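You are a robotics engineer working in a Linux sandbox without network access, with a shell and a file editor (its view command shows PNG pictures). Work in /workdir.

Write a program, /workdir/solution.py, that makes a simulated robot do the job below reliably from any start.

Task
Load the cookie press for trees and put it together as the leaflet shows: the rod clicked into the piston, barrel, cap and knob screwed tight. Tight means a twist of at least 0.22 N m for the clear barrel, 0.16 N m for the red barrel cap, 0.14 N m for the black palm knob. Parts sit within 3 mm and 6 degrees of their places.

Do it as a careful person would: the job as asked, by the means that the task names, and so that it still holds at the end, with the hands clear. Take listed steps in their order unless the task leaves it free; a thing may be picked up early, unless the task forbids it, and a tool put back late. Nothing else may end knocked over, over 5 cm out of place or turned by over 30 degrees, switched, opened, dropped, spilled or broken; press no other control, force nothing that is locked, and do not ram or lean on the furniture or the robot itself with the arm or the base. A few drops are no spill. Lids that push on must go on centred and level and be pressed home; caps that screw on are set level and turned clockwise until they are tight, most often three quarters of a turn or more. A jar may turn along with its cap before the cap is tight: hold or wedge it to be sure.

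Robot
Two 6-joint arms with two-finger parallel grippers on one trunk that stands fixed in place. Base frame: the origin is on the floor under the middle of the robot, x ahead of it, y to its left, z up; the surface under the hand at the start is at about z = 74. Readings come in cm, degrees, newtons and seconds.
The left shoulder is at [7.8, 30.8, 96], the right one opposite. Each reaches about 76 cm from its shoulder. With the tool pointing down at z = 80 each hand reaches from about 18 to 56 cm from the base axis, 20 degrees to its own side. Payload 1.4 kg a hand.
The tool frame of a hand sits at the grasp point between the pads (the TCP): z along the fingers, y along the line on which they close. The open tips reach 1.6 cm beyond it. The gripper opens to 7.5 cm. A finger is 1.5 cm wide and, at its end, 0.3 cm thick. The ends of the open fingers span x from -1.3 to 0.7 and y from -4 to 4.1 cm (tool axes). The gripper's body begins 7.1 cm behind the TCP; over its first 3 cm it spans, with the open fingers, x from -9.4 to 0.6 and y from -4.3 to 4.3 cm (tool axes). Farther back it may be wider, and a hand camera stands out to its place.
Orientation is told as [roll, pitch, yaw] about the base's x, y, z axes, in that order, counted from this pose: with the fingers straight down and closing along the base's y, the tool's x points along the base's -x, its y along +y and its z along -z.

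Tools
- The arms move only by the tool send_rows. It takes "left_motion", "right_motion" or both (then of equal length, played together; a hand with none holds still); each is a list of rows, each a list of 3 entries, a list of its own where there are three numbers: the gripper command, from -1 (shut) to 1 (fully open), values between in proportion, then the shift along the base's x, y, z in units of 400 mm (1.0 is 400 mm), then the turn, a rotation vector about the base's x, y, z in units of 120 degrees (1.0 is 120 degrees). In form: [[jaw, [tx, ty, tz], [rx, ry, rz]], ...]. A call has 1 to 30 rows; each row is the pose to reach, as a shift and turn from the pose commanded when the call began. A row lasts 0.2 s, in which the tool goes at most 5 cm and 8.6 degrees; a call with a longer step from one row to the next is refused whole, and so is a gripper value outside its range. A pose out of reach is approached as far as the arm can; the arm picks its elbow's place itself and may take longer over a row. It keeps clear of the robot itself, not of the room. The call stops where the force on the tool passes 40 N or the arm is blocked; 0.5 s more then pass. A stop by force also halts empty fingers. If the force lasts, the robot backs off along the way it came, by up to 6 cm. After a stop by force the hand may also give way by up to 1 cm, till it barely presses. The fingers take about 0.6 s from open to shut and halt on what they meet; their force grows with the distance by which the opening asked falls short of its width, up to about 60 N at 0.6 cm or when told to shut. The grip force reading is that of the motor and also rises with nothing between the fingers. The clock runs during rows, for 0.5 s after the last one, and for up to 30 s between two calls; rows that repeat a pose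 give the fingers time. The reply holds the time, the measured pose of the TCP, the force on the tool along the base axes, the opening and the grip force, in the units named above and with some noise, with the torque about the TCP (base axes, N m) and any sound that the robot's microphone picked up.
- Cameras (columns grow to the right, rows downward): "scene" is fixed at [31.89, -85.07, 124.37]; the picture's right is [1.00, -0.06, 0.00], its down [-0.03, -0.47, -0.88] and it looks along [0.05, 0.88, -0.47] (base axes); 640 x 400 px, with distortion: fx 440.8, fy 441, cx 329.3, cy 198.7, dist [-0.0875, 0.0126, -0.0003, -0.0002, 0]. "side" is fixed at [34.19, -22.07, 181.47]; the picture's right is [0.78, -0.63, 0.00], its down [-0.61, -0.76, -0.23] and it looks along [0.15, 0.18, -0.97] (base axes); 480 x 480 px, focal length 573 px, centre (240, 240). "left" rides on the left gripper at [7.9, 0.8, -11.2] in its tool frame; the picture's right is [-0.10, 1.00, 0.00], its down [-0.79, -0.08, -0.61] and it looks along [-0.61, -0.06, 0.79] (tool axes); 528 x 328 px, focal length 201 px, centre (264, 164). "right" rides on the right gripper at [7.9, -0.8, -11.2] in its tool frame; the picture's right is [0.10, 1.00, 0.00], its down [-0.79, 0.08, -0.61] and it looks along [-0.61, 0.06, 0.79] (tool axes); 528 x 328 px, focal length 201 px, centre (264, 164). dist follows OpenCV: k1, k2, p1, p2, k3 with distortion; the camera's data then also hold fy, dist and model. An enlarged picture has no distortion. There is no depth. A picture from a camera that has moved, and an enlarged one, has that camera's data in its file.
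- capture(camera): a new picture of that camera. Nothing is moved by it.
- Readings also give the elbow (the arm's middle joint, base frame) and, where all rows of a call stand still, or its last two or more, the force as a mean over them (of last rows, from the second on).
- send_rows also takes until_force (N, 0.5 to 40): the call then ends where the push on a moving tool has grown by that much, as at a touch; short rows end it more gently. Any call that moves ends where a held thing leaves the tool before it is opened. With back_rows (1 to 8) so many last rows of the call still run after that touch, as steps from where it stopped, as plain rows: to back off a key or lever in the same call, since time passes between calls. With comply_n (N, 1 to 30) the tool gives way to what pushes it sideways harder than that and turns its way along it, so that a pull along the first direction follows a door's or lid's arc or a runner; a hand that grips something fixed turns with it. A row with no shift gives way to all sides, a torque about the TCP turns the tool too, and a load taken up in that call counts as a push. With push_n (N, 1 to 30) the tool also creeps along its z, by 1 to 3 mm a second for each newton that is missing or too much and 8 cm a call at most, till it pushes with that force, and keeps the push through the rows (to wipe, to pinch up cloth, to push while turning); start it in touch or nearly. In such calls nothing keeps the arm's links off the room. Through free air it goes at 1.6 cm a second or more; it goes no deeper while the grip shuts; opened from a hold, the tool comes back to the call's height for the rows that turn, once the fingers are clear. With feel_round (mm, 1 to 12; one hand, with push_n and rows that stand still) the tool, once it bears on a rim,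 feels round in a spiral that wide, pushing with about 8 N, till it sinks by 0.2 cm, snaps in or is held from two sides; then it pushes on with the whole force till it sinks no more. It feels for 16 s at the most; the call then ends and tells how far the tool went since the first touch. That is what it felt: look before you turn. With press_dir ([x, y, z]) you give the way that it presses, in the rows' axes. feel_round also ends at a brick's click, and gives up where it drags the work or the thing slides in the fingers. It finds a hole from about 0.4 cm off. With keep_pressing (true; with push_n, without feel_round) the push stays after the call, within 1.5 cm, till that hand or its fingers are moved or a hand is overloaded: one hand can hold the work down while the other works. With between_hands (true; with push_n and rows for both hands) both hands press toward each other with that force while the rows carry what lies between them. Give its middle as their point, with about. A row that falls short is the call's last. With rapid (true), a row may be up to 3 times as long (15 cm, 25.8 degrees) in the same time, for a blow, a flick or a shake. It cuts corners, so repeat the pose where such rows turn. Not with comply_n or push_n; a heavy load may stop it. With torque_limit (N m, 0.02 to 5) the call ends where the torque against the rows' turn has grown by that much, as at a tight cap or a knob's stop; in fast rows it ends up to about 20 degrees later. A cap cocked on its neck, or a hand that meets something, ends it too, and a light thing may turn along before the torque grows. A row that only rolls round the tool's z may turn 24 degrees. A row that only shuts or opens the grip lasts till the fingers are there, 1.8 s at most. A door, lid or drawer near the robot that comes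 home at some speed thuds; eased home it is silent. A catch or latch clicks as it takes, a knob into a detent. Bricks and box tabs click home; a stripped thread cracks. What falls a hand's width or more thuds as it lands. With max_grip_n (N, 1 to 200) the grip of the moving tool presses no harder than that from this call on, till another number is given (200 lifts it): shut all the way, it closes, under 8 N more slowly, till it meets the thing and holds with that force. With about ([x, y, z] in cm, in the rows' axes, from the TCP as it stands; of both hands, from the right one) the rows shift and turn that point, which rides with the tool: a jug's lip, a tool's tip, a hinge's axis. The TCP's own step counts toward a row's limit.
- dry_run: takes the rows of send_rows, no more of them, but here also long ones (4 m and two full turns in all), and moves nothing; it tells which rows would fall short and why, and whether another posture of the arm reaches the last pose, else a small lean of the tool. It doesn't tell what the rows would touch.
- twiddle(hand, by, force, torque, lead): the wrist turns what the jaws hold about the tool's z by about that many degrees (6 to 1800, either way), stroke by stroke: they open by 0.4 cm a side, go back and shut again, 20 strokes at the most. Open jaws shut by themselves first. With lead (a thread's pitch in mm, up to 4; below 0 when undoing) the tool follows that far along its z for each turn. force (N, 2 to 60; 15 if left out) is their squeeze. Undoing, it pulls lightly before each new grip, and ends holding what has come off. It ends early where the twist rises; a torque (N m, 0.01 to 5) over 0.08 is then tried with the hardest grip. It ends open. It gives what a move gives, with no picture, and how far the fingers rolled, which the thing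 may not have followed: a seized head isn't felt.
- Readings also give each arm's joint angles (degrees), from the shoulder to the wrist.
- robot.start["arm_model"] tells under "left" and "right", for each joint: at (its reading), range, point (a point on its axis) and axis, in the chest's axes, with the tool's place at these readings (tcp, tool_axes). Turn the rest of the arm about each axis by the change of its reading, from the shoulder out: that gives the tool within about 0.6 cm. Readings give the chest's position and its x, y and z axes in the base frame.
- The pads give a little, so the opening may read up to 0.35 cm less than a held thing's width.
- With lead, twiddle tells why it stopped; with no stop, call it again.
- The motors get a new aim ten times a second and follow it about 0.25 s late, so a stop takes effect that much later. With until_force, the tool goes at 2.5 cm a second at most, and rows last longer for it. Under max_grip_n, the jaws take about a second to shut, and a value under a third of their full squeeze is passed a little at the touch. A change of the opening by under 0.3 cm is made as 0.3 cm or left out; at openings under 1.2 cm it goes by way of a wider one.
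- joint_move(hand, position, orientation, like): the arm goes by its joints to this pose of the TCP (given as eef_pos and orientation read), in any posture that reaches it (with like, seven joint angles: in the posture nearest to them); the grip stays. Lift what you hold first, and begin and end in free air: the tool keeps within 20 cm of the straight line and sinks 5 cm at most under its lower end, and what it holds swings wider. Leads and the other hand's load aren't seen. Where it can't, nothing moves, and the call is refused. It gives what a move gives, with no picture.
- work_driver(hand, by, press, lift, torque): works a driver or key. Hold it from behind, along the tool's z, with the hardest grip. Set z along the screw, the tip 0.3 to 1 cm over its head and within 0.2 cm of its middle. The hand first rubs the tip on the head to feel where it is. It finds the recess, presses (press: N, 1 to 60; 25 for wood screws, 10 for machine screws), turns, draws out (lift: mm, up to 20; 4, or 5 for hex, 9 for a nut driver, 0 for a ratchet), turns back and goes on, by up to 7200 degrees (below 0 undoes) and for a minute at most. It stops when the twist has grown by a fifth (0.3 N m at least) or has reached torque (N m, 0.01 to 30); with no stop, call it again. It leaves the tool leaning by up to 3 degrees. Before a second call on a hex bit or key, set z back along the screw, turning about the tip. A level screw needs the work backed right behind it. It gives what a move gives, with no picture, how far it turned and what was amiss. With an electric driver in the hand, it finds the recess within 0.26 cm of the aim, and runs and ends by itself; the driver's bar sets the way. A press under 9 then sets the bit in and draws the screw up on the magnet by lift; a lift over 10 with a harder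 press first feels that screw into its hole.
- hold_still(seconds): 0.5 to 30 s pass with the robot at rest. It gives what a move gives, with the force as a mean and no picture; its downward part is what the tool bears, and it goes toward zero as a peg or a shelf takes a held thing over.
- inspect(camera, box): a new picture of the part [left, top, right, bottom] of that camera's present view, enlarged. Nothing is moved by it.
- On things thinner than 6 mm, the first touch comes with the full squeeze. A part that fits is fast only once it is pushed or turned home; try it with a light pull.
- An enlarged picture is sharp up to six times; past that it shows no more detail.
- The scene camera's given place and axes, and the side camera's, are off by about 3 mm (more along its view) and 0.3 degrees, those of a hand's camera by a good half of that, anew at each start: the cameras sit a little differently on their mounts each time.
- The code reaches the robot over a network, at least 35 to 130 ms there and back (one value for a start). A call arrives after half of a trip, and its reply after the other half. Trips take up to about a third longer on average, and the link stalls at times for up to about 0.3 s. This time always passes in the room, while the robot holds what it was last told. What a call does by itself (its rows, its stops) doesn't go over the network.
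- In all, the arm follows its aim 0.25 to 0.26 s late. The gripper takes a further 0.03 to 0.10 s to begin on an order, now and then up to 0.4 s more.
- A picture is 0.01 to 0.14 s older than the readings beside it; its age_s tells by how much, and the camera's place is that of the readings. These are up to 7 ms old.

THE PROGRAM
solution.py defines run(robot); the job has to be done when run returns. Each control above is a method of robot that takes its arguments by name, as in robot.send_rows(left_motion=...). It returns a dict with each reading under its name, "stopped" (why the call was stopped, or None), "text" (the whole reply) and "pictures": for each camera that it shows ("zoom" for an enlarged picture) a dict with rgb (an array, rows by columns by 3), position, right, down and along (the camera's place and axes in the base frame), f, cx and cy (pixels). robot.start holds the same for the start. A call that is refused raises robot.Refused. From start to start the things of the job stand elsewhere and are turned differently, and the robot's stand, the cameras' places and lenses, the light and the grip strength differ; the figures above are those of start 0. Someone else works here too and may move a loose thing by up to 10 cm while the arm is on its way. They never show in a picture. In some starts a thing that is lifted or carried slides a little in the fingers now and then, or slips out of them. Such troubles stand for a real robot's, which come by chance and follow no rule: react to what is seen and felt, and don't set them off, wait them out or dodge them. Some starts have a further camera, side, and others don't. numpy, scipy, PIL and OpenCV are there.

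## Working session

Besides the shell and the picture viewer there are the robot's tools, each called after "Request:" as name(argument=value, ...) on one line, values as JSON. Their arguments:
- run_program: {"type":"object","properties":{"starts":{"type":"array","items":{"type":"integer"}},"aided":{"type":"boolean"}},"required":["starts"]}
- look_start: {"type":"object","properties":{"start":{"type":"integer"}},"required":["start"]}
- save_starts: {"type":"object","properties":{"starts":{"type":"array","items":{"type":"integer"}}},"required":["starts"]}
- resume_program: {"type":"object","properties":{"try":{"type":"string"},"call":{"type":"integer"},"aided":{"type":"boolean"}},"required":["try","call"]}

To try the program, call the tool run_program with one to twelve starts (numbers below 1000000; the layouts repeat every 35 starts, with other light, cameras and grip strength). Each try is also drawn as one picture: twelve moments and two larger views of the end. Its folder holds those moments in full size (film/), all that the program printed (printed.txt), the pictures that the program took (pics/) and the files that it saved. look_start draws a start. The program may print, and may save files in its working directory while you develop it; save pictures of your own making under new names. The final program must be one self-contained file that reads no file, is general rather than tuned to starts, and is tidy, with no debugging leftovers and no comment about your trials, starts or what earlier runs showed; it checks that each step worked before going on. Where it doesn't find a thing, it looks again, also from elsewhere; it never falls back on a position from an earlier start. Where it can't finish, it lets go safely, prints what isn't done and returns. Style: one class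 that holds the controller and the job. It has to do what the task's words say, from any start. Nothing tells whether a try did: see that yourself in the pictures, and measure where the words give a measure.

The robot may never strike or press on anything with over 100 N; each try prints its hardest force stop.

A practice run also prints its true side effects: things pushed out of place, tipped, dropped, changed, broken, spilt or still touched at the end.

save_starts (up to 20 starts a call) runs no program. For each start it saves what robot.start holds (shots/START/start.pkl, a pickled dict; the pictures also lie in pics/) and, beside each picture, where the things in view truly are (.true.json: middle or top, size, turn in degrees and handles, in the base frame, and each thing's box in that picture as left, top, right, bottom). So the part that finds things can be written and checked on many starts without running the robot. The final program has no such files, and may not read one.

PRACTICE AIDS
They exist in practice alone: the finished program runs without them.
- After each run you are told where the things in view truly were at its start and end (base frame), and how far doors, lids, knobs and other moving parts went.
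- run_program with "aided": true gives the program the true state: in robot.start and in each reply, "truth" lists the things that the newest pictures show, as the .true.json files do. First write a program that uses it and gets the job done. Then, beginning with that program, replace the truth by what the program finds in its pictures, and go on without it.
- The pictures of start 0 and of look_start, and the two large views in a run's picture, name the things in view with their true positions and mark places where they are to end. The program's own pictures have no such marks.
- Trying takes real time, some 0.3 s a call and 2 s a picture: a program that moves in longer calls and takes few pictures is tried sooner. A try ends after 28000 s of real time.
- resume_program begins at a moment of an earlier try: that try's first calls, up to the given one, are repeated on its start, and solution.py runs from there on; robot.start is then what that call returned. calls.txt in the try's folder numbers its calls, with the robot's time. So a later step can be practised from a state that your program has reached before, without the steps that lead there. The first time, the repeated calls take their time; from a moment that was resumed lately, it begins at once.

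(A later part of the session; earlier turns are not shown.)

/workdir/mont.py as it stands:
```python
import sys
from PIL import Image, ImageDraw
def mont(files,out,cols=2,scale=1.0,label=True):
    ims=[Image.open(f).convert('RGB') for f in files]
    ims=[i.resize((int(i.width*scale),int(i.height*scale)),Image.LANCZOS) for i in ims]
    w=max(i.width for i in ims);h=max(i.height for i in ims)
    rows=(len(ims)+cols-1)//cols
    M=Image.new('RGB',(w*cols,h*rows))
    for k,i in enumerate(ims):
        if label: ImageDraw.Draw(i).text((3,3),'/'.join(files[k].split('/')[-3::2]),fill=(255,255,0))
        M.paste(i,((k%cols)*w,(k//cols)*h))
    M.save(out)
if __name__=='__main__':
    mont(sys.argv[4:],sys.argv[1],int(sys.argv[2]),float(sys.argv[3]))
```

View /workdir/v/a.png

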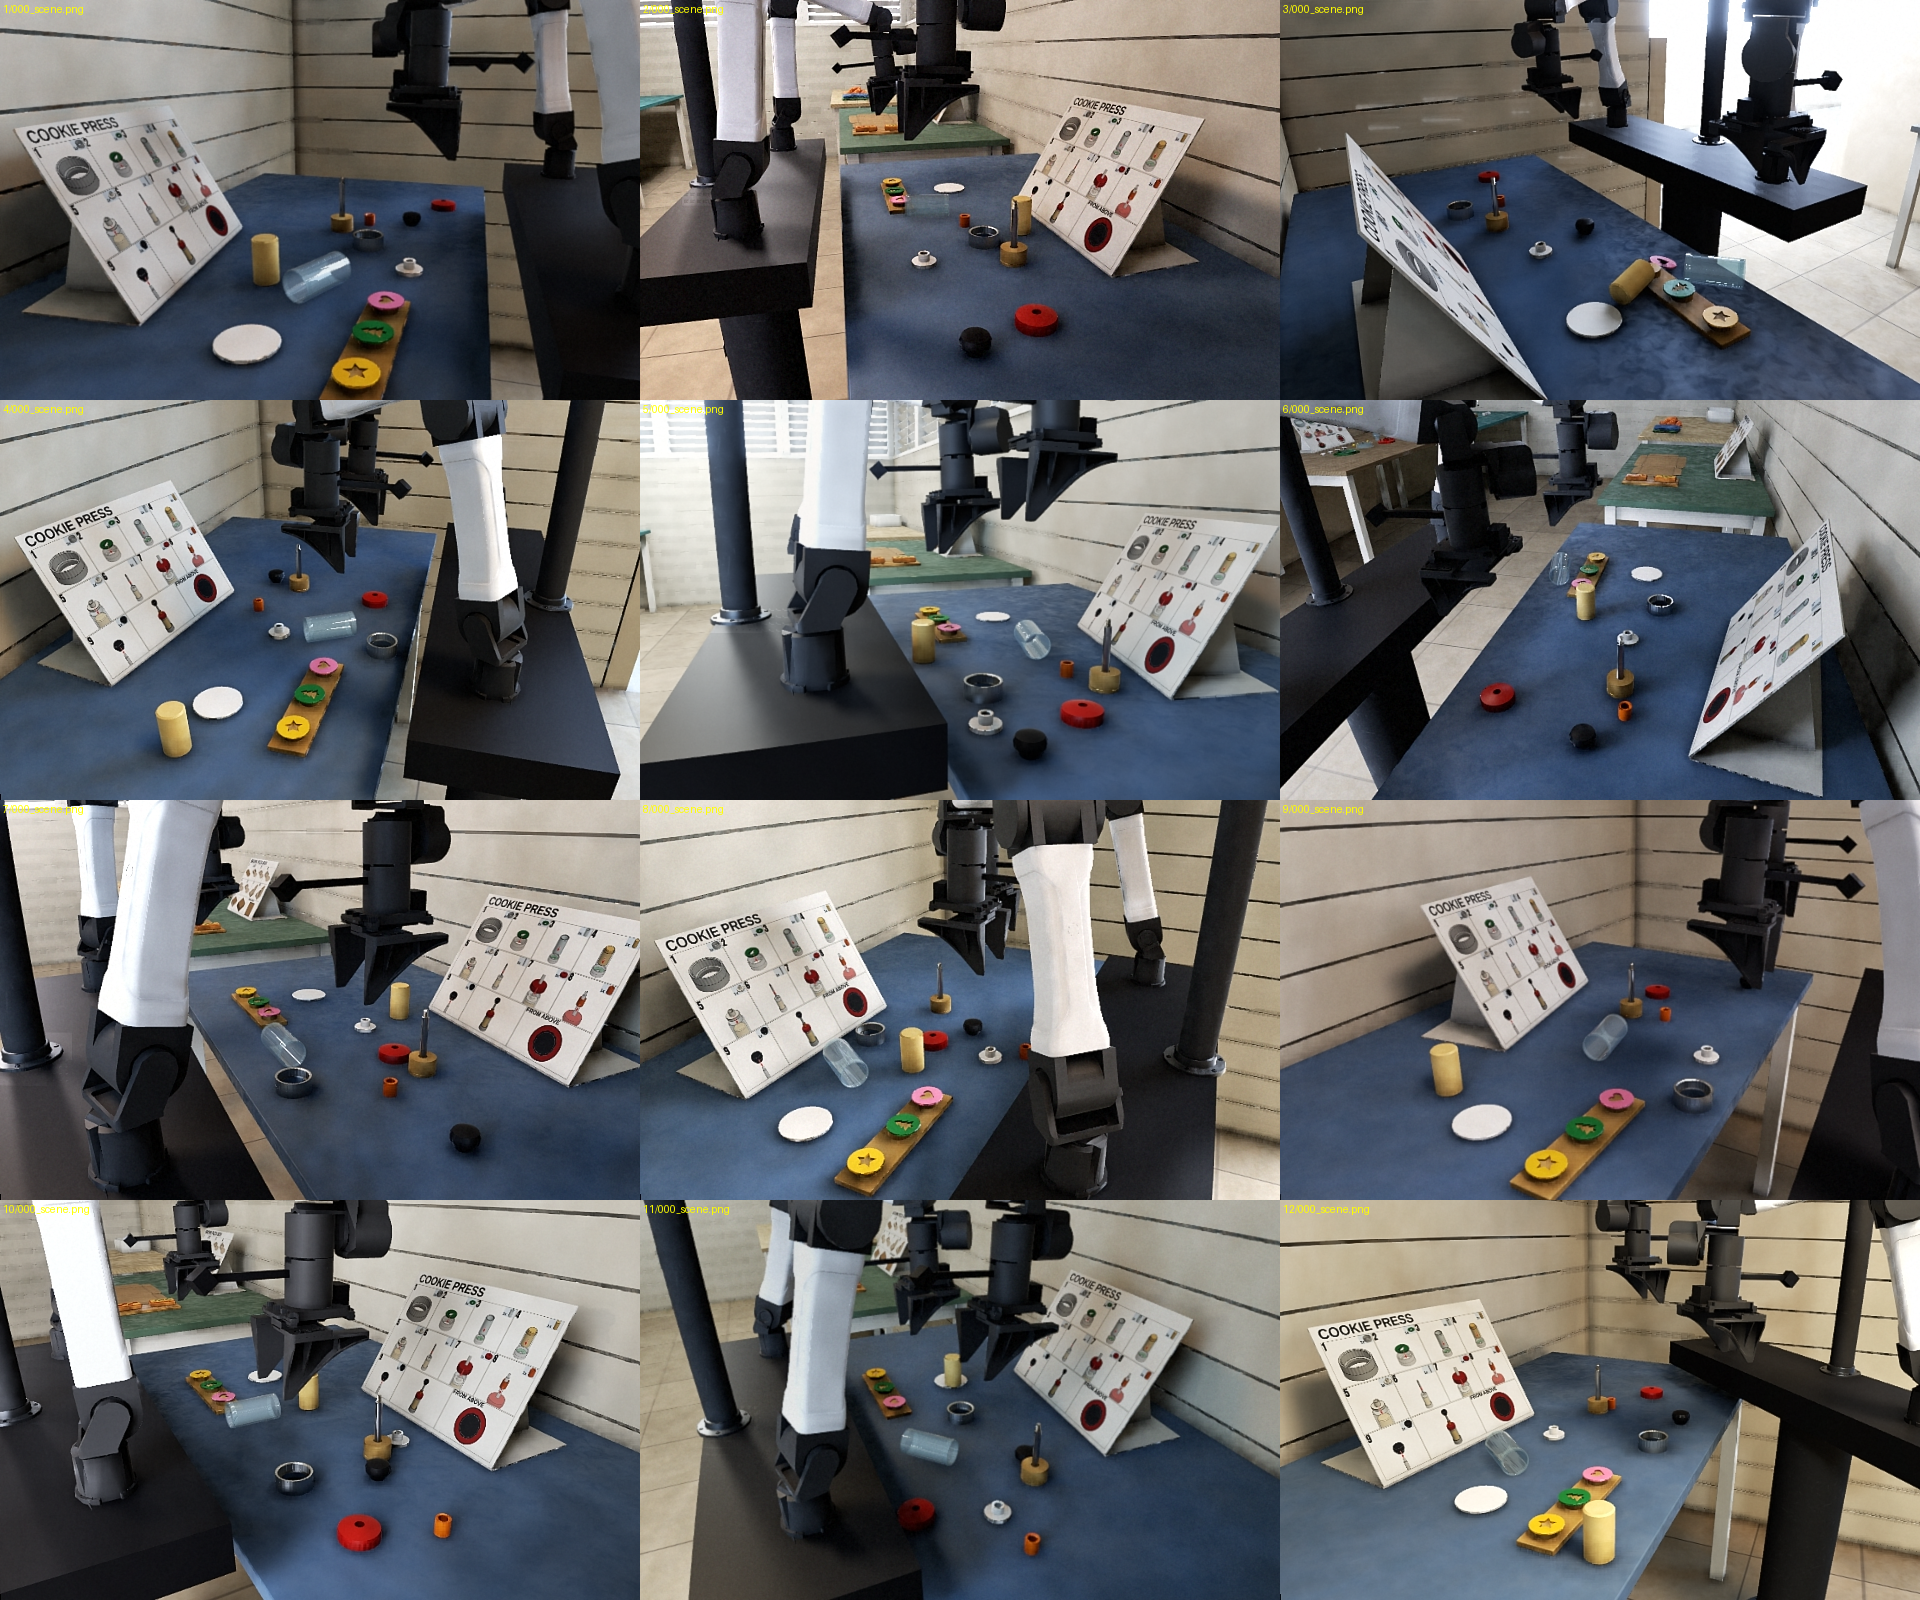

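View /workdir/v/b.png

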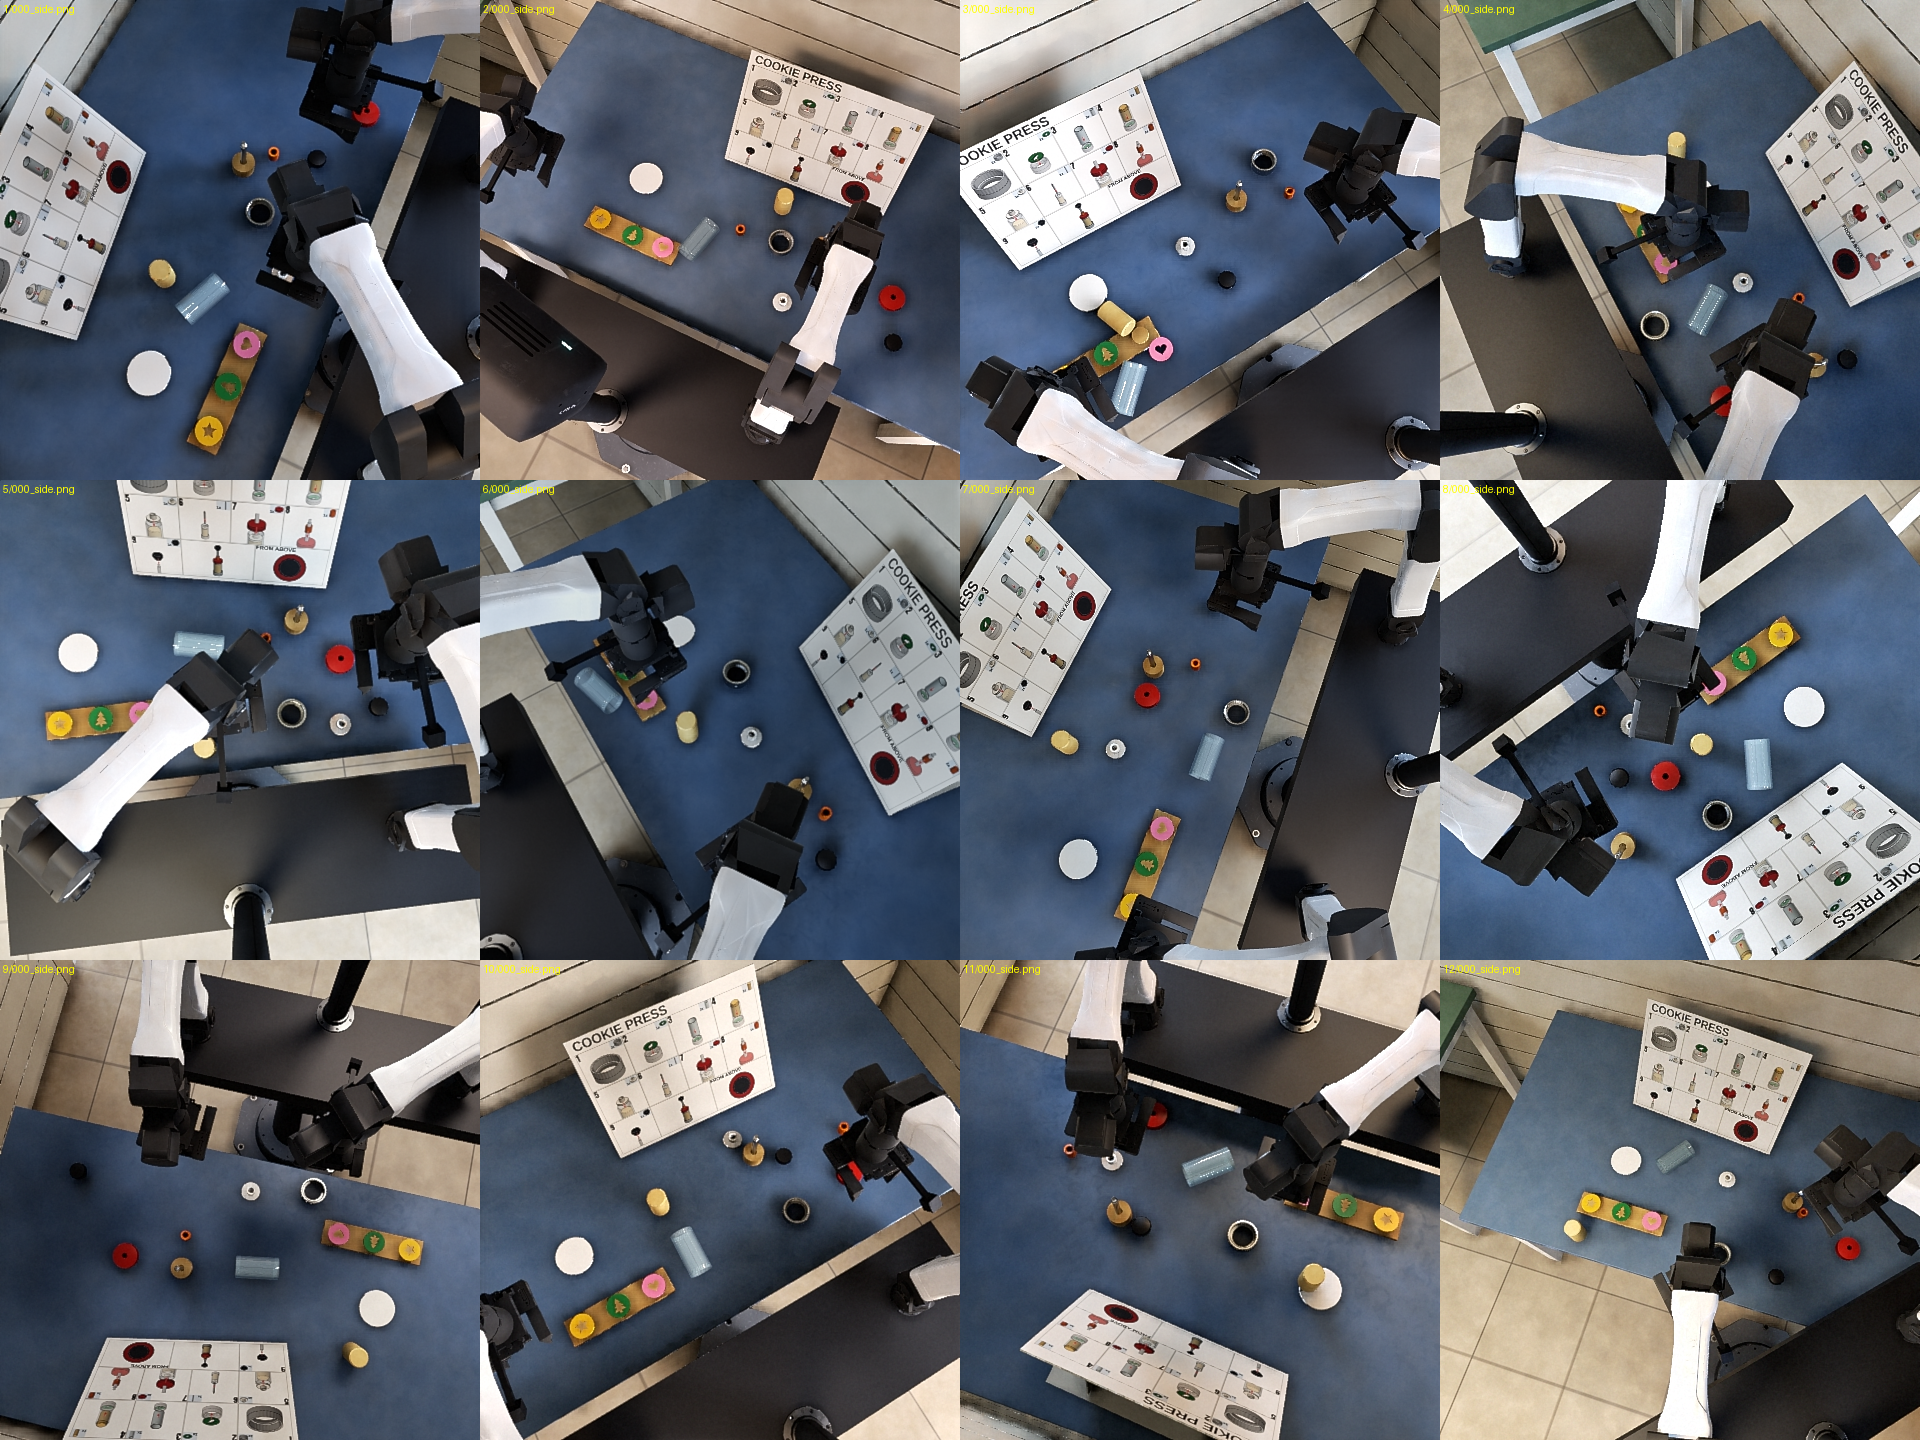

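```bash
cd /workdir; python3 mont.py v/a.png 6 0.66 $(for i in $(seq 13 34); do echo shots/$i/pics/000_side.png; done); python3 mont.py v/b.png 4 0.75 $(for i in $(seq 13 34); do echo shots/$i/pics/000_scene.png; done)
python3 - <<'E'
import pickle,json,glob,numpy as np
for s in range(35):
    d=pickle.load(open(f'shots/{s}/start.pkl','rb'))
    T={}
    for f in glob.glob(f'shots/{s}/pics/*.true.json'):
        for t in json.load(open(f))['things']: T[t['name']]=t
    if s in (0,3,11,14,21): 
        for t in T.values(): print({k:v for k,v in t.items() if k!='box'})
    print(s, T['foot ring']['foot_top_z'], T['dough log']['foot_top_z'],T['dough log']['size'],T['clear barrel']['size'], d['pictures']['side']['position'], d['pictures']['side']['f'],d['left_orientation'],d['right_orientation'])
E
```

```text
{'name': 'foot ring', 'centre': [47.3, -2.7, 75.3], 'size': [6.0, 6.0, 2.6], 'yaw': -17.0, 'tilt': 0, 'foot_top_z': [74.0, 76.6]}
{'name': 'green tree disc', 'centre': [39.0, 31.0, 76.3], 'size': [5.1, 5.1, 0.3], 'yaw': -90.0, 'tilt': 0, 'foot_top_z': [76.2, 76.5]}
{'name': 'dough log', 'centre': [58.7, 9.8, 77.8], 'size': [4.2, 4.2, 7.6], 'yaw': 96.0, 'tilt': 0, 'foot_top_z': [74.0, 81.6]}
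{'name': 'white piston', 'centre': [39.5, 10.5, 75.1], 'size': [4.5, 4.5, 2.2], 'yaw': 33.0, 'tilt': 0, 'foot_top_z': [74.0, 76.2]}
{'name': 'orange stop collar', 'centre': [33.0, -26.9, 75.2], 'size': [2.2, 2.2, 2.4], 'yaw': 61.0, 'tilt': 0, 'foot_top_z': [74.0, 76.4]}
{'name': 'clear barrel', 'centre': [48.3, 10.8, 76.6], 'size': [5.1, 5.1, 10.0], 'yaw': 106.0, 'tilt': 90, 'foot_top_z': [74.0, 79.1]}
{'name': 'steel rod', 'centre': [55.0, -12.0, 80.1], 'size': [1.2, 1.2, 11.0], 'yaw': -90.0, 'tilt': 0, 'foot_top_z': [74.6, 85.6]}
{'name': 'red barrel cap', 'centre': [46.9, -37.3, 75.0], 'size': [6.0, 6.0, 2.1], 'yaw': -166.0, 'tilt': 0, 'foot_top_z': [74.0, 76.1]}
{'name': 'black palm knob', 'centre': [49.4, -21.6, 75.4], 'size': [4.2, 4.2, 2.9], 'yaw': 46.0, 'tilt': 0, 'foot_top_z': [74.0, 76.9]}
{'name': 'yellow star disc', 'centre': [39.0, 39.5, 76.3], 'size': [5.1, 5.1, 0.3], 'yaw': -90.0, 'tilt': 0, 'foot_top_z': [76.2, 76.5]}
{'name': 'pink heart disc', 'centre': [39.0, 22.5, 76.3], 'size': [5.1, 5.1, 0.3], 'yaw': -90.0, 'tilt': 0, 'foot_top_z': [76.2, 76.5]}
{'name': 'white coaster', 'centre': [54.0, 35.0, 74.3], 'size': [8.4, 8.4, 0.7], 'yaw': -90.0, 'tilt': 0, 'foot_top_z': [74.0, 74.7]}
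0 [74.0, 76.6] [74.0, 81.6] [4.2, 4.2, 7.6] [5.1, 5.1, 10.0] [ 34.19 -22.07 181.47] 572.9 [0.7, -0.2, 0.2] [0.3, 0.1, 0.0]
1 [74.0, 76.6] [74.0, 81.6] [4.2, 4.2, 7.6] [5.1, 5.1, 10.0] [ 32.24  24.58 172.19] 489.3 [0.0, -0.2, -0.2] [0.3, -0.1, -0.1]
2 [74.0, 76.6] [74.0, 81.6] [4.2, 4.2, 7.6] [5.1, 5.1, 10.0] [  0.89 -23.15 212.61] 597.2 [0.7, 0.0, 0.3] [0.3, -0.1, 0.2]
{'name': 'foot ring', 'centre': [60.2, -13.3, 75.3], 'size': [6.0, 6.0, 2.6], 'yaw': 75.0, 'tilt': 0, 'foot_top_z': [74.0, 76.6]}
{'name': 'green tree disc', 'centre': [39.3, 40.4, 76.3], 'size': [5.1, 5.1, 0.3], 'yaw': -88.0, 'tilt': 0, 'foot_top_z': [76.2, 76.5]}
{'name': 'dough log', 'centre': [44.6, 35.1, 76.6], 'size': [4.2, 4.2, 7.6], 'yaw': 61.0, 'tilt': 81, 'foot_top_z': [73.7, 79.6]}
{'name': 'white piston', 'centre': [51.7, 13.9, 75.1], 'size': [4.5, 4.5, 2.2], 'yaw': -17.0, 'tilt': 0, 'foot_top_z': [74.0, 76.2]}
{'name': 'orange stop collar', 'centre': [50.3, -13.9, 75.2], 'size': [2.2, 2.2, 2.4], 'yaw': -33.0, 'tilt': 0, 'foot_top_z': [74.0, 76.4]}
{'name': 'clear barrel', 'centre': [30.8, 39.7, 76.6], 'size': [5.1, 5.1, 10.0], 'yaw': -46.0, 'tilt': 90, 'foot_top_z': [74.0, 79.1]}
{'name': 'steel rod', 'centre': [55.0, -2.0, 80.1], 'size': [1.2, 1.2, 11.0], 'yaw': -90.0, 'tilt': 0, 'foot_top_z': [74.6, 85.6]}
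{'name': 'red barrel cap', 'centre': [46.5, -35.0, 75.0], 'size': [6.0, 6.0, 2.1], 'yaw': -44.0, 'tilt': 0, 'foot_top_z': [74.0, 76.1]}
{'name': 'black palm knob', 'centre': [39.8, 10.2, 75.4], 'size': [4.2, 4.2, 2.9], 'yaw': 120.0, 'tilt': 0, 'foot_top_z': [74.0, 76.9]}
{'name': 'yellow star disc', 'centre': [39.0, 49.5, 76.3], 'size': [5.1, 5.1, 0.3], 'yaw': -90.0, 'tilt': 0, 'foot_top_z': [76.2, 76.5]}
{'name': 'pink heart disc', 'centre': [34.3, 30.1, 74.7], 'size': [5.1, 5.1, 0.3], 'yaw': -107.0, 'tilt': 14, 'foot_top_z': [73.8, 75.7]}
{'name': 'white coaster', 'centre': [53.5, 37.9, 74.3], 'size': [8.4, 8.4, 0.7], 'yaw': -84.0, 'tilt': 0, 'foot_top_z': [74.0, 74.7]}
3 [74.0, 76.6] [73.7, 79.6] [4.2, 4.2, 7.6] [5.1, 5.1, 10.0] [ 19.83  29.04 178.3 ] 476.2 [0.8, 0.1, 0.0] [0.1, -0.2, 0.1]
4 [74.0, 76.6] [74.0, 81.6] [4.2, 4.2, 7.6] [5.1, 5.1, 10.0] [ 21.08 -12.13 177.5 ] 476.4 [0.1, -0.2, -0.1] [-0.2, 0.6, 0.0]
5 [74.0, 76.6] [74.0, 81.6] [4.2, 4.2, 7.6] [5.1, 5.1, 10.0] [ 21.01  -1.69 173.93] 472.7 [0.7, 0.2, -0.1] [0.3, 0.0, -0.1]
6 [74.0, 76.6] [74.0, 81.6] [4.2, 4.2, 7.6] [5.1, 5.1, 10.0] [ 28.27 -14.04 170.23] 477.3 [0.3, 0.7, 0.1] [0.1, 0.2, 0.1]
7 [74.0, 76.6] [74.0, 81.6] [4.2, 4.2, 7.6] [5.1, 5.1, 10.0] [ 31.13  25.3  177.57] 449.5 [0.8, -0.1, 0.2] [0.1, 0.2, 0.0]
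8 [74.0, 76.6] [74.0, 81.6] [4.2, 4.2, 7.6] [5.1, 5.1, 10.0] [3.9540e+01 1.0000e-01 1.7611e+02] 486.9 [0.0, -0.2, -0.1] [0.4, 0.1, -0.1]
9 [74.0, 76.6] [74.0, 81.6] [4.2, 4.2, 7.6] [5.1, 5.1, 10.0] [ 55.52  -8.93 183.47] 452.6 [0.0, -0.2, -0.1] [0.2, 0.1, -0.1]
10 [74.0, 76.6] [74.0, 81.6] [4.2, 4.2, 7.6] [5.1, 5.1, 10.0] [ 16.76   6.45 179.44] 474.8 [0.5, 0.2, 0.1] [0.2, -0.1, 0.3]
{'name': 'foot ring', 'centre': [41.4, 3.1, 75.3], 'size': [6.0, 6.0, 2.6], 'yaw': -178.0, 'tilt': 0, 'foot_top_z': [74.0, 76.6]}
{'name': 'green tree disc', 'centre': [28.9, 20.8, 76.3], 'size': [5.1, 5.1, 0.3], 'yaw': -90.0, 'tilt': 0, 'foot_top_z': [76.2, 76.5]}
{'name': 'dough log', 'centre': [45.9, 18.2, 78.5], 'size': [4.2, 4.2, 7.6], 'yaw': 62.0, 'tilt': 0, 'foot_top_z': [74.7, 82.3]}
{'name': 'white piston', 'centre': [34.4, -27.9, 75.1], 'size': [4.5, 4.5, 2.2], 'yaw': 119.0, 'tilt': 0, 'foot_top_z': [74.0, 76.2]}
{'name': 'orange stop collar', 'centre': [35.5, -36.8, 75.2], 'size': [2.2, 2.2, 2.4], 'yaw': -84.0, 'tilt': 0, 'foot_top_z': [74.0, 76.4]}
{'name': 'clear barrel', 'centre': [29.9, -8.1, 76.6], 'size': [5.1, 5.1, 10.0], 'yaw': -48.0, 'tilt': 90, 'foot_top_z': [74.0, 79.1]}
{'name': 'steel rod', 'centre': [45.0, -22.0, 80.1], 'size': [1.2, 1.2, 11.0], 'yaw': -90.0, 'tilt': 0, 'foot_top_z': [74.6, 85.6]}
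{'name': 'red barrel cap', 'centre': [22.1, -23.0, 75.0], 'size': [6.0, 6.0, 2.1], 'yaw': 47.0, 'tilt': 0, 'foot_top_z': [74.0, 76.1]}
{'name': 'black palm knob', 'centre': [46.2, -16.9, 75.4], 'size': [4.2, 4.2, 2.9], 'yaw': 94.0, 'tilt': 0, 'foot_top_z': [74.0, 76.9]}
{'name': 'pink heart disc', 'centre': [29.0, 12.5, 76.3], 'size': [5.1, 5.1, 0.3], 'yaw': -90.0, 'tilt': 0, 'foot_top_z': [76.2, 76.5]}
{'name': 'white coaster', 'centre': [46.4, 20.9, 74.3], 'size': [8.4, 8.4, 0.7], 'yaw': -97.0, 'tilt': 0, 'foot_top_z': [74.0, 74.7]}
{'name': 'yellow star disc', 'centre': [29.0, 29.5, 76.3], 'size': [5.1, 5.1, 0.3], 'yaw': -90.0, 'tilt': 0, 'foot_top_z': [76.2, 76.5]}
{'name': 'leaflet', 'centre': [72.3, -2.0, 87.3], 'size': [42.0, 19.3, 26.5], 'yaw': -94.0, 'tilt': 0, 'foot_top_z': [74.0, 100.5]}
11 [74.0, 76.6] [74.7, 82.3] [4.2, 4.2, 7.6] [5.1, 5.1, 10.0] [ 75.55   5.57 204.22] 659.4 [0.6, 0.4, 0.0] [0.3, -0.3, -0.2]
12 [74.0, 76.6] [74.0, 81.6] [4.2, 4.2, 7.6] [5.1, 5.1, 10.0] [ 29.44  16.77 184.98] 426.3 [0.4, 0.0, 0.2] [0.2, 0.1, -0.1]
13 [74.0, 76.6] [74.0, 81.6] [4.2, 4.2, 7.6] [5.1, 5.1, 10.0] [ 45.57 -25.34 215.28] 659.4 [-0.2, -0.3, -0.1] [0.1, -0.1, -0.1]
{'name': 'foot ring', 'centre': [39.3, -13.5, 75.3], 'size': [6.0, 6.0, 2.6], 'yaw': 17.0, 'tilt': 0, 'foot_top_z': [74.0, 76.6]}
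{'name': 'green tree disc', 'centre': [39.5, 20.9, 76.3], 'size': [5.1, 5.1, 0.3], 'yaw': -91.0, 'tilt': 0, 'foot_top_z': [76.2, 76.5]}
{'name': 'dough log', 'centre': [62.4, 27.4, 76.1], 'size': [4.2, 4.2, 7.6], 'yaw': -73.0, 'tilt': 90, 'foot_top_z': [73.8, 78.4]}
{'name': 'white piston', 'centre': [37.9, -35.5, 75.1], 'size': [4.5, 4.5, 2.2], 'yaw': -35.0, 'tilt': 0, 'foot_top_z': [74.0, 76.2]}
{'name': 'orange stop collar', 'centre': [49.2, -24.4, 75.2], 'size': [2.2, 2.2, 2.4], 'yaw': 64.0, 'tilt': 0, 'foot_top_z': [74.0, 76.4]}
{'name': 'clear barrel', 'centre': [51.4, -3.4, 76.6], 'size': [5.1, 5.1, 10.0], 'yaw': 164.0, 'tilt': 90, 'foot_top_z': [74.0, 79.1]}
{'name': 'steel rod', 'centre': [55.0, -22.0, 80.1], 'size': [1.2, 1.2, 11.0], 'yaw': -90.0, 'tilt': 0, 'foot_top_z': [74.6, 85.6]}
{'name': 'red barrel cap', 'centre': [58.6, -38.3, 75.0], 'size': [6.0, 6.0, 2.1], 'yaw': 90.0, 'tilt': 0, 'foot_top_z': [74.0, 76.1]}
{'name': 'black palm knob', 'centre': [59.5, -30.6, 75.4], 'size': [4.2, 4.2, 2.9], 'yaw': 55.0, 'tilt': 0, 'foot_top_z': [74.0, 76.9]}
{'name': 'pink heart disc', 'centre': [39.0, 12.5, 76.3], 'size': [5.1, 5.1, 0.3], 'yaw': -90.0, 'tilt': 0, 'foot_top_z': [76.2, 76.5]}
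{'name': 'yellow star disc', 'centre': [39.0, 29.5, 76.3], 'size': [5.1, 5.1, 0.3], 'yaw': -90.0, 'tilt': 0, 'foot_top_z': [76.2, 76.5]}
{'name': 'white coaster', 'centre': [51.8, 24.8, 74.3], 'size': [8.4, 8.4, 0.7], 'yaw': -61.0, 'tilt': 0, 'foot_top_z': [74.0, 74.7]}
14 [74.0, 76.6] [73.8, 78.4] [4.2, 4.2, 7.6] [5.1, 5.1, 10.0] [ 25.09   9.78 177.18] 484.6 [-0.3, 0.1, -0.2] [0.1, 0.1, -0.2]
15 [74.0, 76.6] [74.0, 81.6] [4.2, 4.2, 7.6] [5.1, 5.1, 10.0] [  9.33 -10.68 169.7 ] 635.7 [0.3, 0.1, 0.0] [0.3, -0.1, -0.1]
16 [74.0, 76.6] [74.0, 81.6] [4.2, 4.2, 7.6] [5.1, 5.1, 10.0] [ 20.23   4.73 217.26] 558.0 [-0.1, -0.2, -0.1] [0.2, 0.1, -0.1]
17 [74.0, 76.6] [74.0, 81.6] [4.2, 4.2, 7.6] [5.1, 5.1, 10.0] [ 65.86  19.46 174.95] 539.7 [-0.4, 0.0, -0.1] [0.3, 0.0, -0.1]
18 [74.0, 76.6] [74.0, 81.6] [4.2, 4.2, 7.6] [5.1, 5.1, 10.0] [ 63.71  -2.88 169.36] 603.8 [0.2, -0.2, 0.1] [0.2, 0.2, 0.0]
19 [74.0, 76.6] [74.0, 81.6] [4.2, 4.2, 7.6] [5.1, 5.1, 10.0] [ 60.53  42.33 202.95] 659.4 [0.1, -0.2, -0.2] [0.0, 0.3, 0.1]
20 [74.0, 76.6] [74.0, 81.6] [4.2, 4.2, 7.6] [5.1, 5.1, 10.0] [ 22.72  -3.2  182.63] 418.4 [0.7, 0.1, 0.0] [0.2, 0.1, 0.0]
{'name': 'foot ring', 'centre': [34.8, -23.4, 75.3], 'size': [6.0, 6.0, 2.6], 'yaw': -135.0, 'tilt': 0, 'foot_top_z': [74.0, 76.6]}
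{'name': 'green tree disc', 'centre': [63.5, 22.3, 76.3], 'size': [5.1, 5.1, 0.3], 'yaw': -136.0, 'tilt': 0, 'foot_top_z': [76.2, 76.5]}
{'name': 'dough log', 'centre': [68.2, 2.0, 77.8], 'size': [4.2, 4.2, 7.6], 'yaw': -30.0, 'tilt': 0, 'foot_top_z': [74.0, 81.6]}
{'name': 'white piston', 'centre': [32.8, -3.2, 75.1], 'size': [4.5, 4.5, 2.2], 'yaw': 156.0, 'tilt': 0, 'foot_top_z': [74.0, 76.2]}
{'name': 'orange stop collar', 'centre': [40.9, 8.7, 75.2], 'size': [2.2, 2.2, 2.4], 'yaw': 6.0, 'tilt': 0, 'foot_top_z': [74.0, 76.4]}
{'name': 'clear barrel', 'centre': [54.4, 24.9, 76.6], 'size': [5.1, 5.1, 10.0], 'yaw': -97.0, 'tilt': 90, 'foot_top_z': [74.0, 79.1]}
{'name': 'steel rod', 'centre': [44.6, -19.1, 80.1], 'size': [1.2, 1.2, 11.0], 'yaw': -135.0, 'tilt': 0, 'foot_top_z': [74.6, 85.6]}
{'name': 'red barrel cap', 'centre': [54.6, 6.8, 75.0], 'size': [6.0, 6.0, 2.1], 'yaw': -54.0, 'tilt': 0, 'foot_top_z': [74.0, 76.1]}
{'name': 'black palm knob', 'centre': [51.2, -22.7, 75.4], 'size': [4.2, 4.2, 2.9], 'yaw': 42.0, 'tilt': 0, 'foot_top_z': [74.0, 76.9]}
{'name': 'leaflet', 'centre': [66.3, -33.2, 87.3], 'size': [42.0, 19.3, 26.5], 'yaw': -139.0, 'tilt': 0, 'foot_top_z': [74.0, 100.5]}
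{'name': 'pink heart disc', 'centre': [57.6, 16.6, 76.3], 'size': [5.1, 5.1, 0.3], 'yaw': -135.0, 'tilt': 0, 'foot_top_z': [76.2, 76.5]}
21 [74.0, 76.6] [74.0, 81.6] [4.2, 4.2, 7.6] [5.1, 5.1, 10.0] [ 28.23  34.9  173.79] 540.1 [0.4, 0.3, 0.1] [0.2, 0.1, -0.1]
22 [74.0, 76.6] [74.0, 81.6] [4.2, 4.2, 7.6] [5.1, 5.1, 10.0] [ 30.46  14.54 178.7 ] 442.8 [-0.5, -0.5, -0.1] [0.1, 0.0, -0.2]
23 [74.0, 76.6] [74.0, 81.6] [4.2, 4.2, 7.6] [5.1, 5.1, 10.0] [ 59.22 -23.77 170.36] 522.7 [0.2, 0.0, -0.1] [0.3, 0.0, 0.0]
24 [74.0, 76.6] [74.0, 81.6] [4.2, 4.2, 7.6] [5.1, 5.1, 10.0] [ -1.74  15.43 178.57] 658.1 [0.7, -0.1, 0.1] [0.3, 0.0, -0.1]
25 [74.0, 76.6] [74.0, 81.6] [4.2, 4.2, 7.6] [5.1, 5.1, 10.0] [ 17.94  34.71 207.86] 610.5 [-0.1, -0.3, -0.1] [0.2, 0.2, 0.0]
26 [74.0, 76.6] [74.0, 81.6] [4.2, 4.2, 7.6] [5.1, 5.1, 10.0] [ 54.73  -7.19 208.99] 659.4 [0.7, 0.5, 0.1] [-0.4, 0.7, -0.2]
27 [74.0, 76.6] [74.0, 81.6] [4.2, 4.2, 7.6] [5.1, 5.1, 10.0] [-15.31  28.45 208.14] 634.5 [-0.2, 0.2, -0.1] [0.5, -0.3, -0.2]
28 [74.0, 76.6] [74.0, 81.6] [4.2, 4.2, 7.6] [5.1, 5.1, 10.0] [ 17.36  17.83 175.86] 435.7 [0.8, 0.0, 0.1] [0.3, 0.1, -0.1]
29 [74.0, 76.6] [74.0, 81.6] [4.2, 4.2, 7.6] [5.1, 5.1, 10.0] [ 21.22   6.91 184.73] 495.8 [0.8, -0.2, 0.4] [0.3, -0.3, -0.1]
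30 [74.0, 76.6] [74.0, 81.6] [4.2, 4.2, 7.6] [5.1, 5.1, 10.0] [ 70.13   0.43 171.79] 491.0 [0.7, 0.4, -0.1] [0.3, -0.1, -0.1]
31 [74.0, 76.6] [74.0, 81.6] [4.2, 4.2, 7.6] [5.1, 5.1, 10.0] [ 46.63  -5.33 213.7 ] 637.1 [-0.2, 0.1, 0.0] [0.1, 0.2, 0.0]
32 [74.0, 76.6] [74.0, 81.6] [4.2, 4.2, 7.6] [5.1, 5.1, 10.0] [-5.0000e-02 -6.8800e+00  1.7454e+02] 557.2 [-0.4, 0.1, -0.1] [-0.2, -0.1, 0.0]
33 [74.0, 76.6] [74.0, 81.6] [4.2, 4.2, 7.6] [5.1, 5.1, 10.0] [ 54.79  -3.88 175.49] 479.8 [0.0, -0.2, -0.1] [0.3, 0.0, -0.1]
34 [74.0, 76.6] [74.0, 81.6] [4.2, 4.2, 7.6] [5.1, 5.1, 10.0] [ 40.68   2.05 186.83] 546.6 [0.5, 0.2, 0.1] [0.3, 0.0, 0.0]
```

View /workdir/v/a.png

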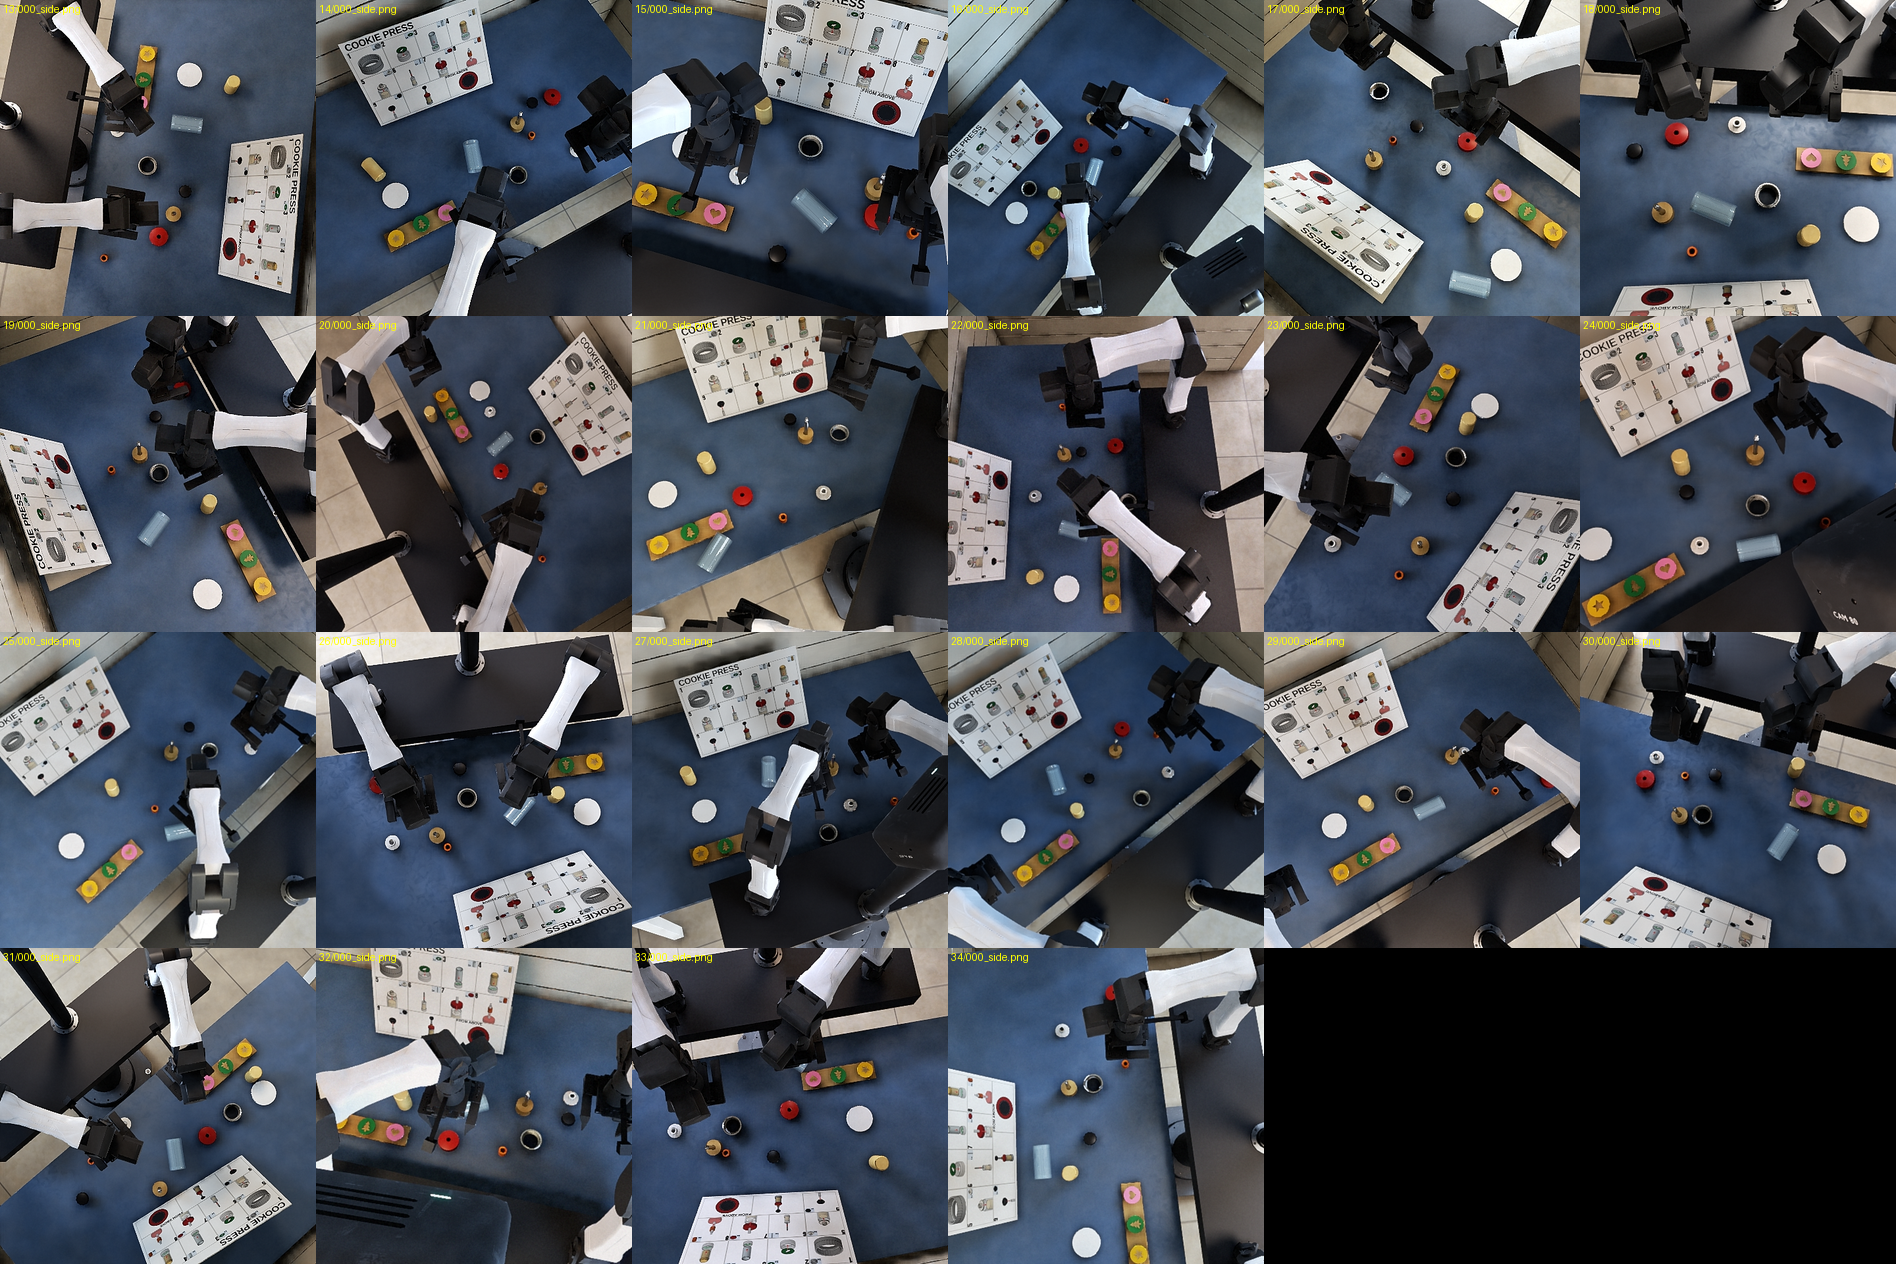

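```bash
cd /workdir
cat > solution.py <<'E'
import numpy as np, os, sys, time, pickle
from scipy.spatial.transform import Rotation as Rot
R0=np.diag([-1.,1,-1])
def run(robot):
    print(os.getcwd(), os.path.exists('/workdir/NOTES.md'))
    t=time.time()
    r=robot.send_rows(right_motion=[[1,[0.01*i,0,-0.01*i],[0,0,0]] for i in range(1,11)])
    print(time.time()-t, r.keys(), r['pictures'].keys()); print(r['text'])
    t=time.time()
    r=robot.hold_still(seconds=1)
    print(time.time()-t, r.keys(), r['pictures'].keys()); print(r['text'])
    t=time.time()
    r=robot.capture(camera='right')
    print(time.time()-t, r.keys(), r['pictures'].keys()); print(r['text'])
    t=time.time()
    r=robot.inspect(camera='right',box=[200,100,300,162])
    print(time.time()-t, r.keys(), r['pictures'].keys()); print(r['text']); print({a:b for a,b in r['pictures']['zoom'].items() if a!='rgb'}, r['pictures']['zoom']['rgb'].shape)
    t=time.time()
    r=robot.dry_run(right_motion=[[1,[0.1*i,0,0],[0,0,0]] for i in range(1,11)])
    print(time.time()-t, r.keys()); print(r['text'])
    t=time.time()
    r=robot.joint_move(hand='right',position=[40,-10,90],orientation=[0,-20,30])
    print(time.time()-t, r.keys()); print(r['text'])
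    t=time.time()
    r=robot.send_rows(right_motion=[[1,[0,0,0],[0,0,0]] for i in range(30)])
    print(time.time()-t, r.keys()); print(r['text'])
    r=robot.twiddle(hand='right',by=90)
    print(time.time()-t, r.keys()); print(r['text'])
E
```

```text
(no output)
```

Request:
run_program(starts=[0])

```text
start 0: the program ran to its end; ended at 19 s after 8 calls; force stops 0; side effects: none; picture: runs/004_start0/film.png
truly, at the start (base frame, cm): foot ring middle [47.3, -2.7, 75.3], turned -17.0 degrees; green tree disc middle [39.0, 31.0, 76.3], turned -90.0 degrees; dough log middle [58.7, 9.8, 77.8], turned 96.0 degrees; white piston middle [39.5, 10.5, 75.1], turned 33.0 degrees; orange stop collar middle [33.0, -26.9, 75.2], turned 61.0 degrees; clear barrel middle [48.3, 10.8, 76.6], turned 106.0 degrees; steel rod middle [55.0, -12.0, 80.1], turned -90.0 degrees; red barrel cap middle [46.9, -37.3, 75.0], turned -166.0 degrees; black palm knob middle [49.4, -21.6, 75.4], turned 46.0 degrees; yellow star disc middle [39.0, 39.5, 76.3], turned -90.0 degrees; pink heart disc middle [39.0, 22.5, 76.3], turned -90.0 degrees; white coaster middle [54.0, 35.0, 74.3], turned -90.0 degrees
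truly, at the end (base frame, cm): foot ring middle [47.3, -2.7, 75.3], turned -17.0 degrees; green tree disc middle [39.0, 31.0, 76.3], turned -90.0 degrees; dough log middle [58.7, 9.8, 77.8], turned 96.0 degrees; white piston middle [39.5, 10.5, 75.1], turned 33.0 degrees; orange stop collar middle [33.0, -26.9, 75.2], turned 61.0 degrees; clear barrel middle [48.3, 10.8, 76.6], turned 106.0 degrees; steel rod middle [55.0, -12.0, 80.1], turned -90.0 degrees; red barrel cap middle [46.9, -37.3, 75.0], turned -166.0 degrees; black palm knob middle [49.4, -21.6, 75.4], turned 46.0 degrees; yellow star disc middle [39.0, 39.5, 76.3], turned -90.0 degrees; pink heart disc middle [39.0, 22.5, 76.3], turned -90.0 degrees; white coaster middle [54.0, 35.0, 74.3], turned -90.0 degrees; leaflet middle [81.2, 6.2, 87.3], turned -78.0 degrees
oint angles', 'left_elbow', 'right_eef_pos', 'right_orientation', 'right_contact_force', 'right_mean force', 'right_wrist_torque', 'right_gripper_width', 'right_grasp_force', 'right_joint angles', 'right_elbow', "right joints allow a turn about the tool's z of", 'chest position', 'chest axes', 'pictures'])
time_s: 12.0
left_eef_pos: [28.92, 42.22, 95.93]
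left_orientation: [0.7, -0.2, 0.2]
left_contact_force: [-0.6, 0.4, 0.3]
left_mean force: [-0.1, -0.03, -0.08]
left_wrist_torque: [-0.02, -0.02, -0.01]
left_gripper_width: 7.5
left_grasp_force: 0.1
left_joint angles: [-23.8, 5.7, 0.0, 103.3, 70.5, 90.6, -23.6]
left_elbow: [10.19, 31.89, 122.31]
right_eef_pos: [40.02, -9.95, 90.17]
right_orientation: [0.0, -20.2, 29.9]
right_contact_force: [0.5, 0.0, 0.4]
right_mean force: [-0.16, -0.21, 0.27]
right_wrist_torque: [-0.02, 0.0, 0.01]
right_gripper_width: 7.5
right_grasp_force: 0.0
right_joint angles: [30.5, 19.9, 0.0, 99.0, 41.0, 90.2, 0.5]
right_elbow: [15.49, -24.4, 120.82]
right joints allow a turn about the tool's z of: [120.0, -120.0]
chest position: [-0.02, 0.0, 96.01]
chest axes: [[1.0, 0.0, 0.0], [0.0, 1.0, 0.0], [0.0, 0.0, 1.0]]
14.759338140487671 dict_keys(['stopped', 'text', 'time_s', 'left_eef_pos', 'left_orientation', 'left_contact_force', 'left_mean force', 'left_wrist_torque', 'left_gripper_width', 'left_grasp_force', 'left_joint angles', 'left_elbow', 'right_eef_pos', 'right_orientation', 'right_contact_force', 'right_mean force', 'right_wrist_torque', 'right_gripper_width', 'right_grasp_force', 'right_joint angles', 'right_elbow', 'chest position', 'chest axes', 'fingers rolled', 'strokes', 'pictures'])
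time_s: 18.5
left_eef_pos: [28.93, 42.21, 95.93]
left_orientation: [0.7, -0.2, 0.2]
left_contact_force: [-0.2, -0.1, 0.4]
left_mean force: [-0.02, 0.0, -0.07]
left_wrist_torque: [0.01, -0.02, -0.01]
left_gripper_width: 7.5
left_grasp_force: 0.0
left_joint angles: [-23.7, 5.7, 0.0, 103.3, 70.5, 90.6, -23.6]
left_elbow: [10.19, 31.89, 122.31]
right_eef_pos: [40.01, -10.01, 90.02]
right_orientation: [0.1, -20.0, 29.9]
right_contact_force: [-0.1, 0.0, -0.2]
right_mean force: [0.07, 0.2, -0.01]
right_wrist_torque: [-0.01, 0.01, 0.03]
right_gripper_width: 0.0
right_grasp_force: 0.0
right_joint angles: [30.4, 20.1, 0.0, 99.1, 40.9, 90.1, 0.5]
right_elbow: [15.49, -24.4, 120.82]
chest position: [-0.02, 0.0, 96.01]
chest axes: [[1.0, 0.0, 0.0], [0.0, 1.0, 0.0], [0.0, 0.0, 1.0]]
fingers rolled: 0.0
strokes: 0
stopped: the jaws are shut, and hold nothing
```

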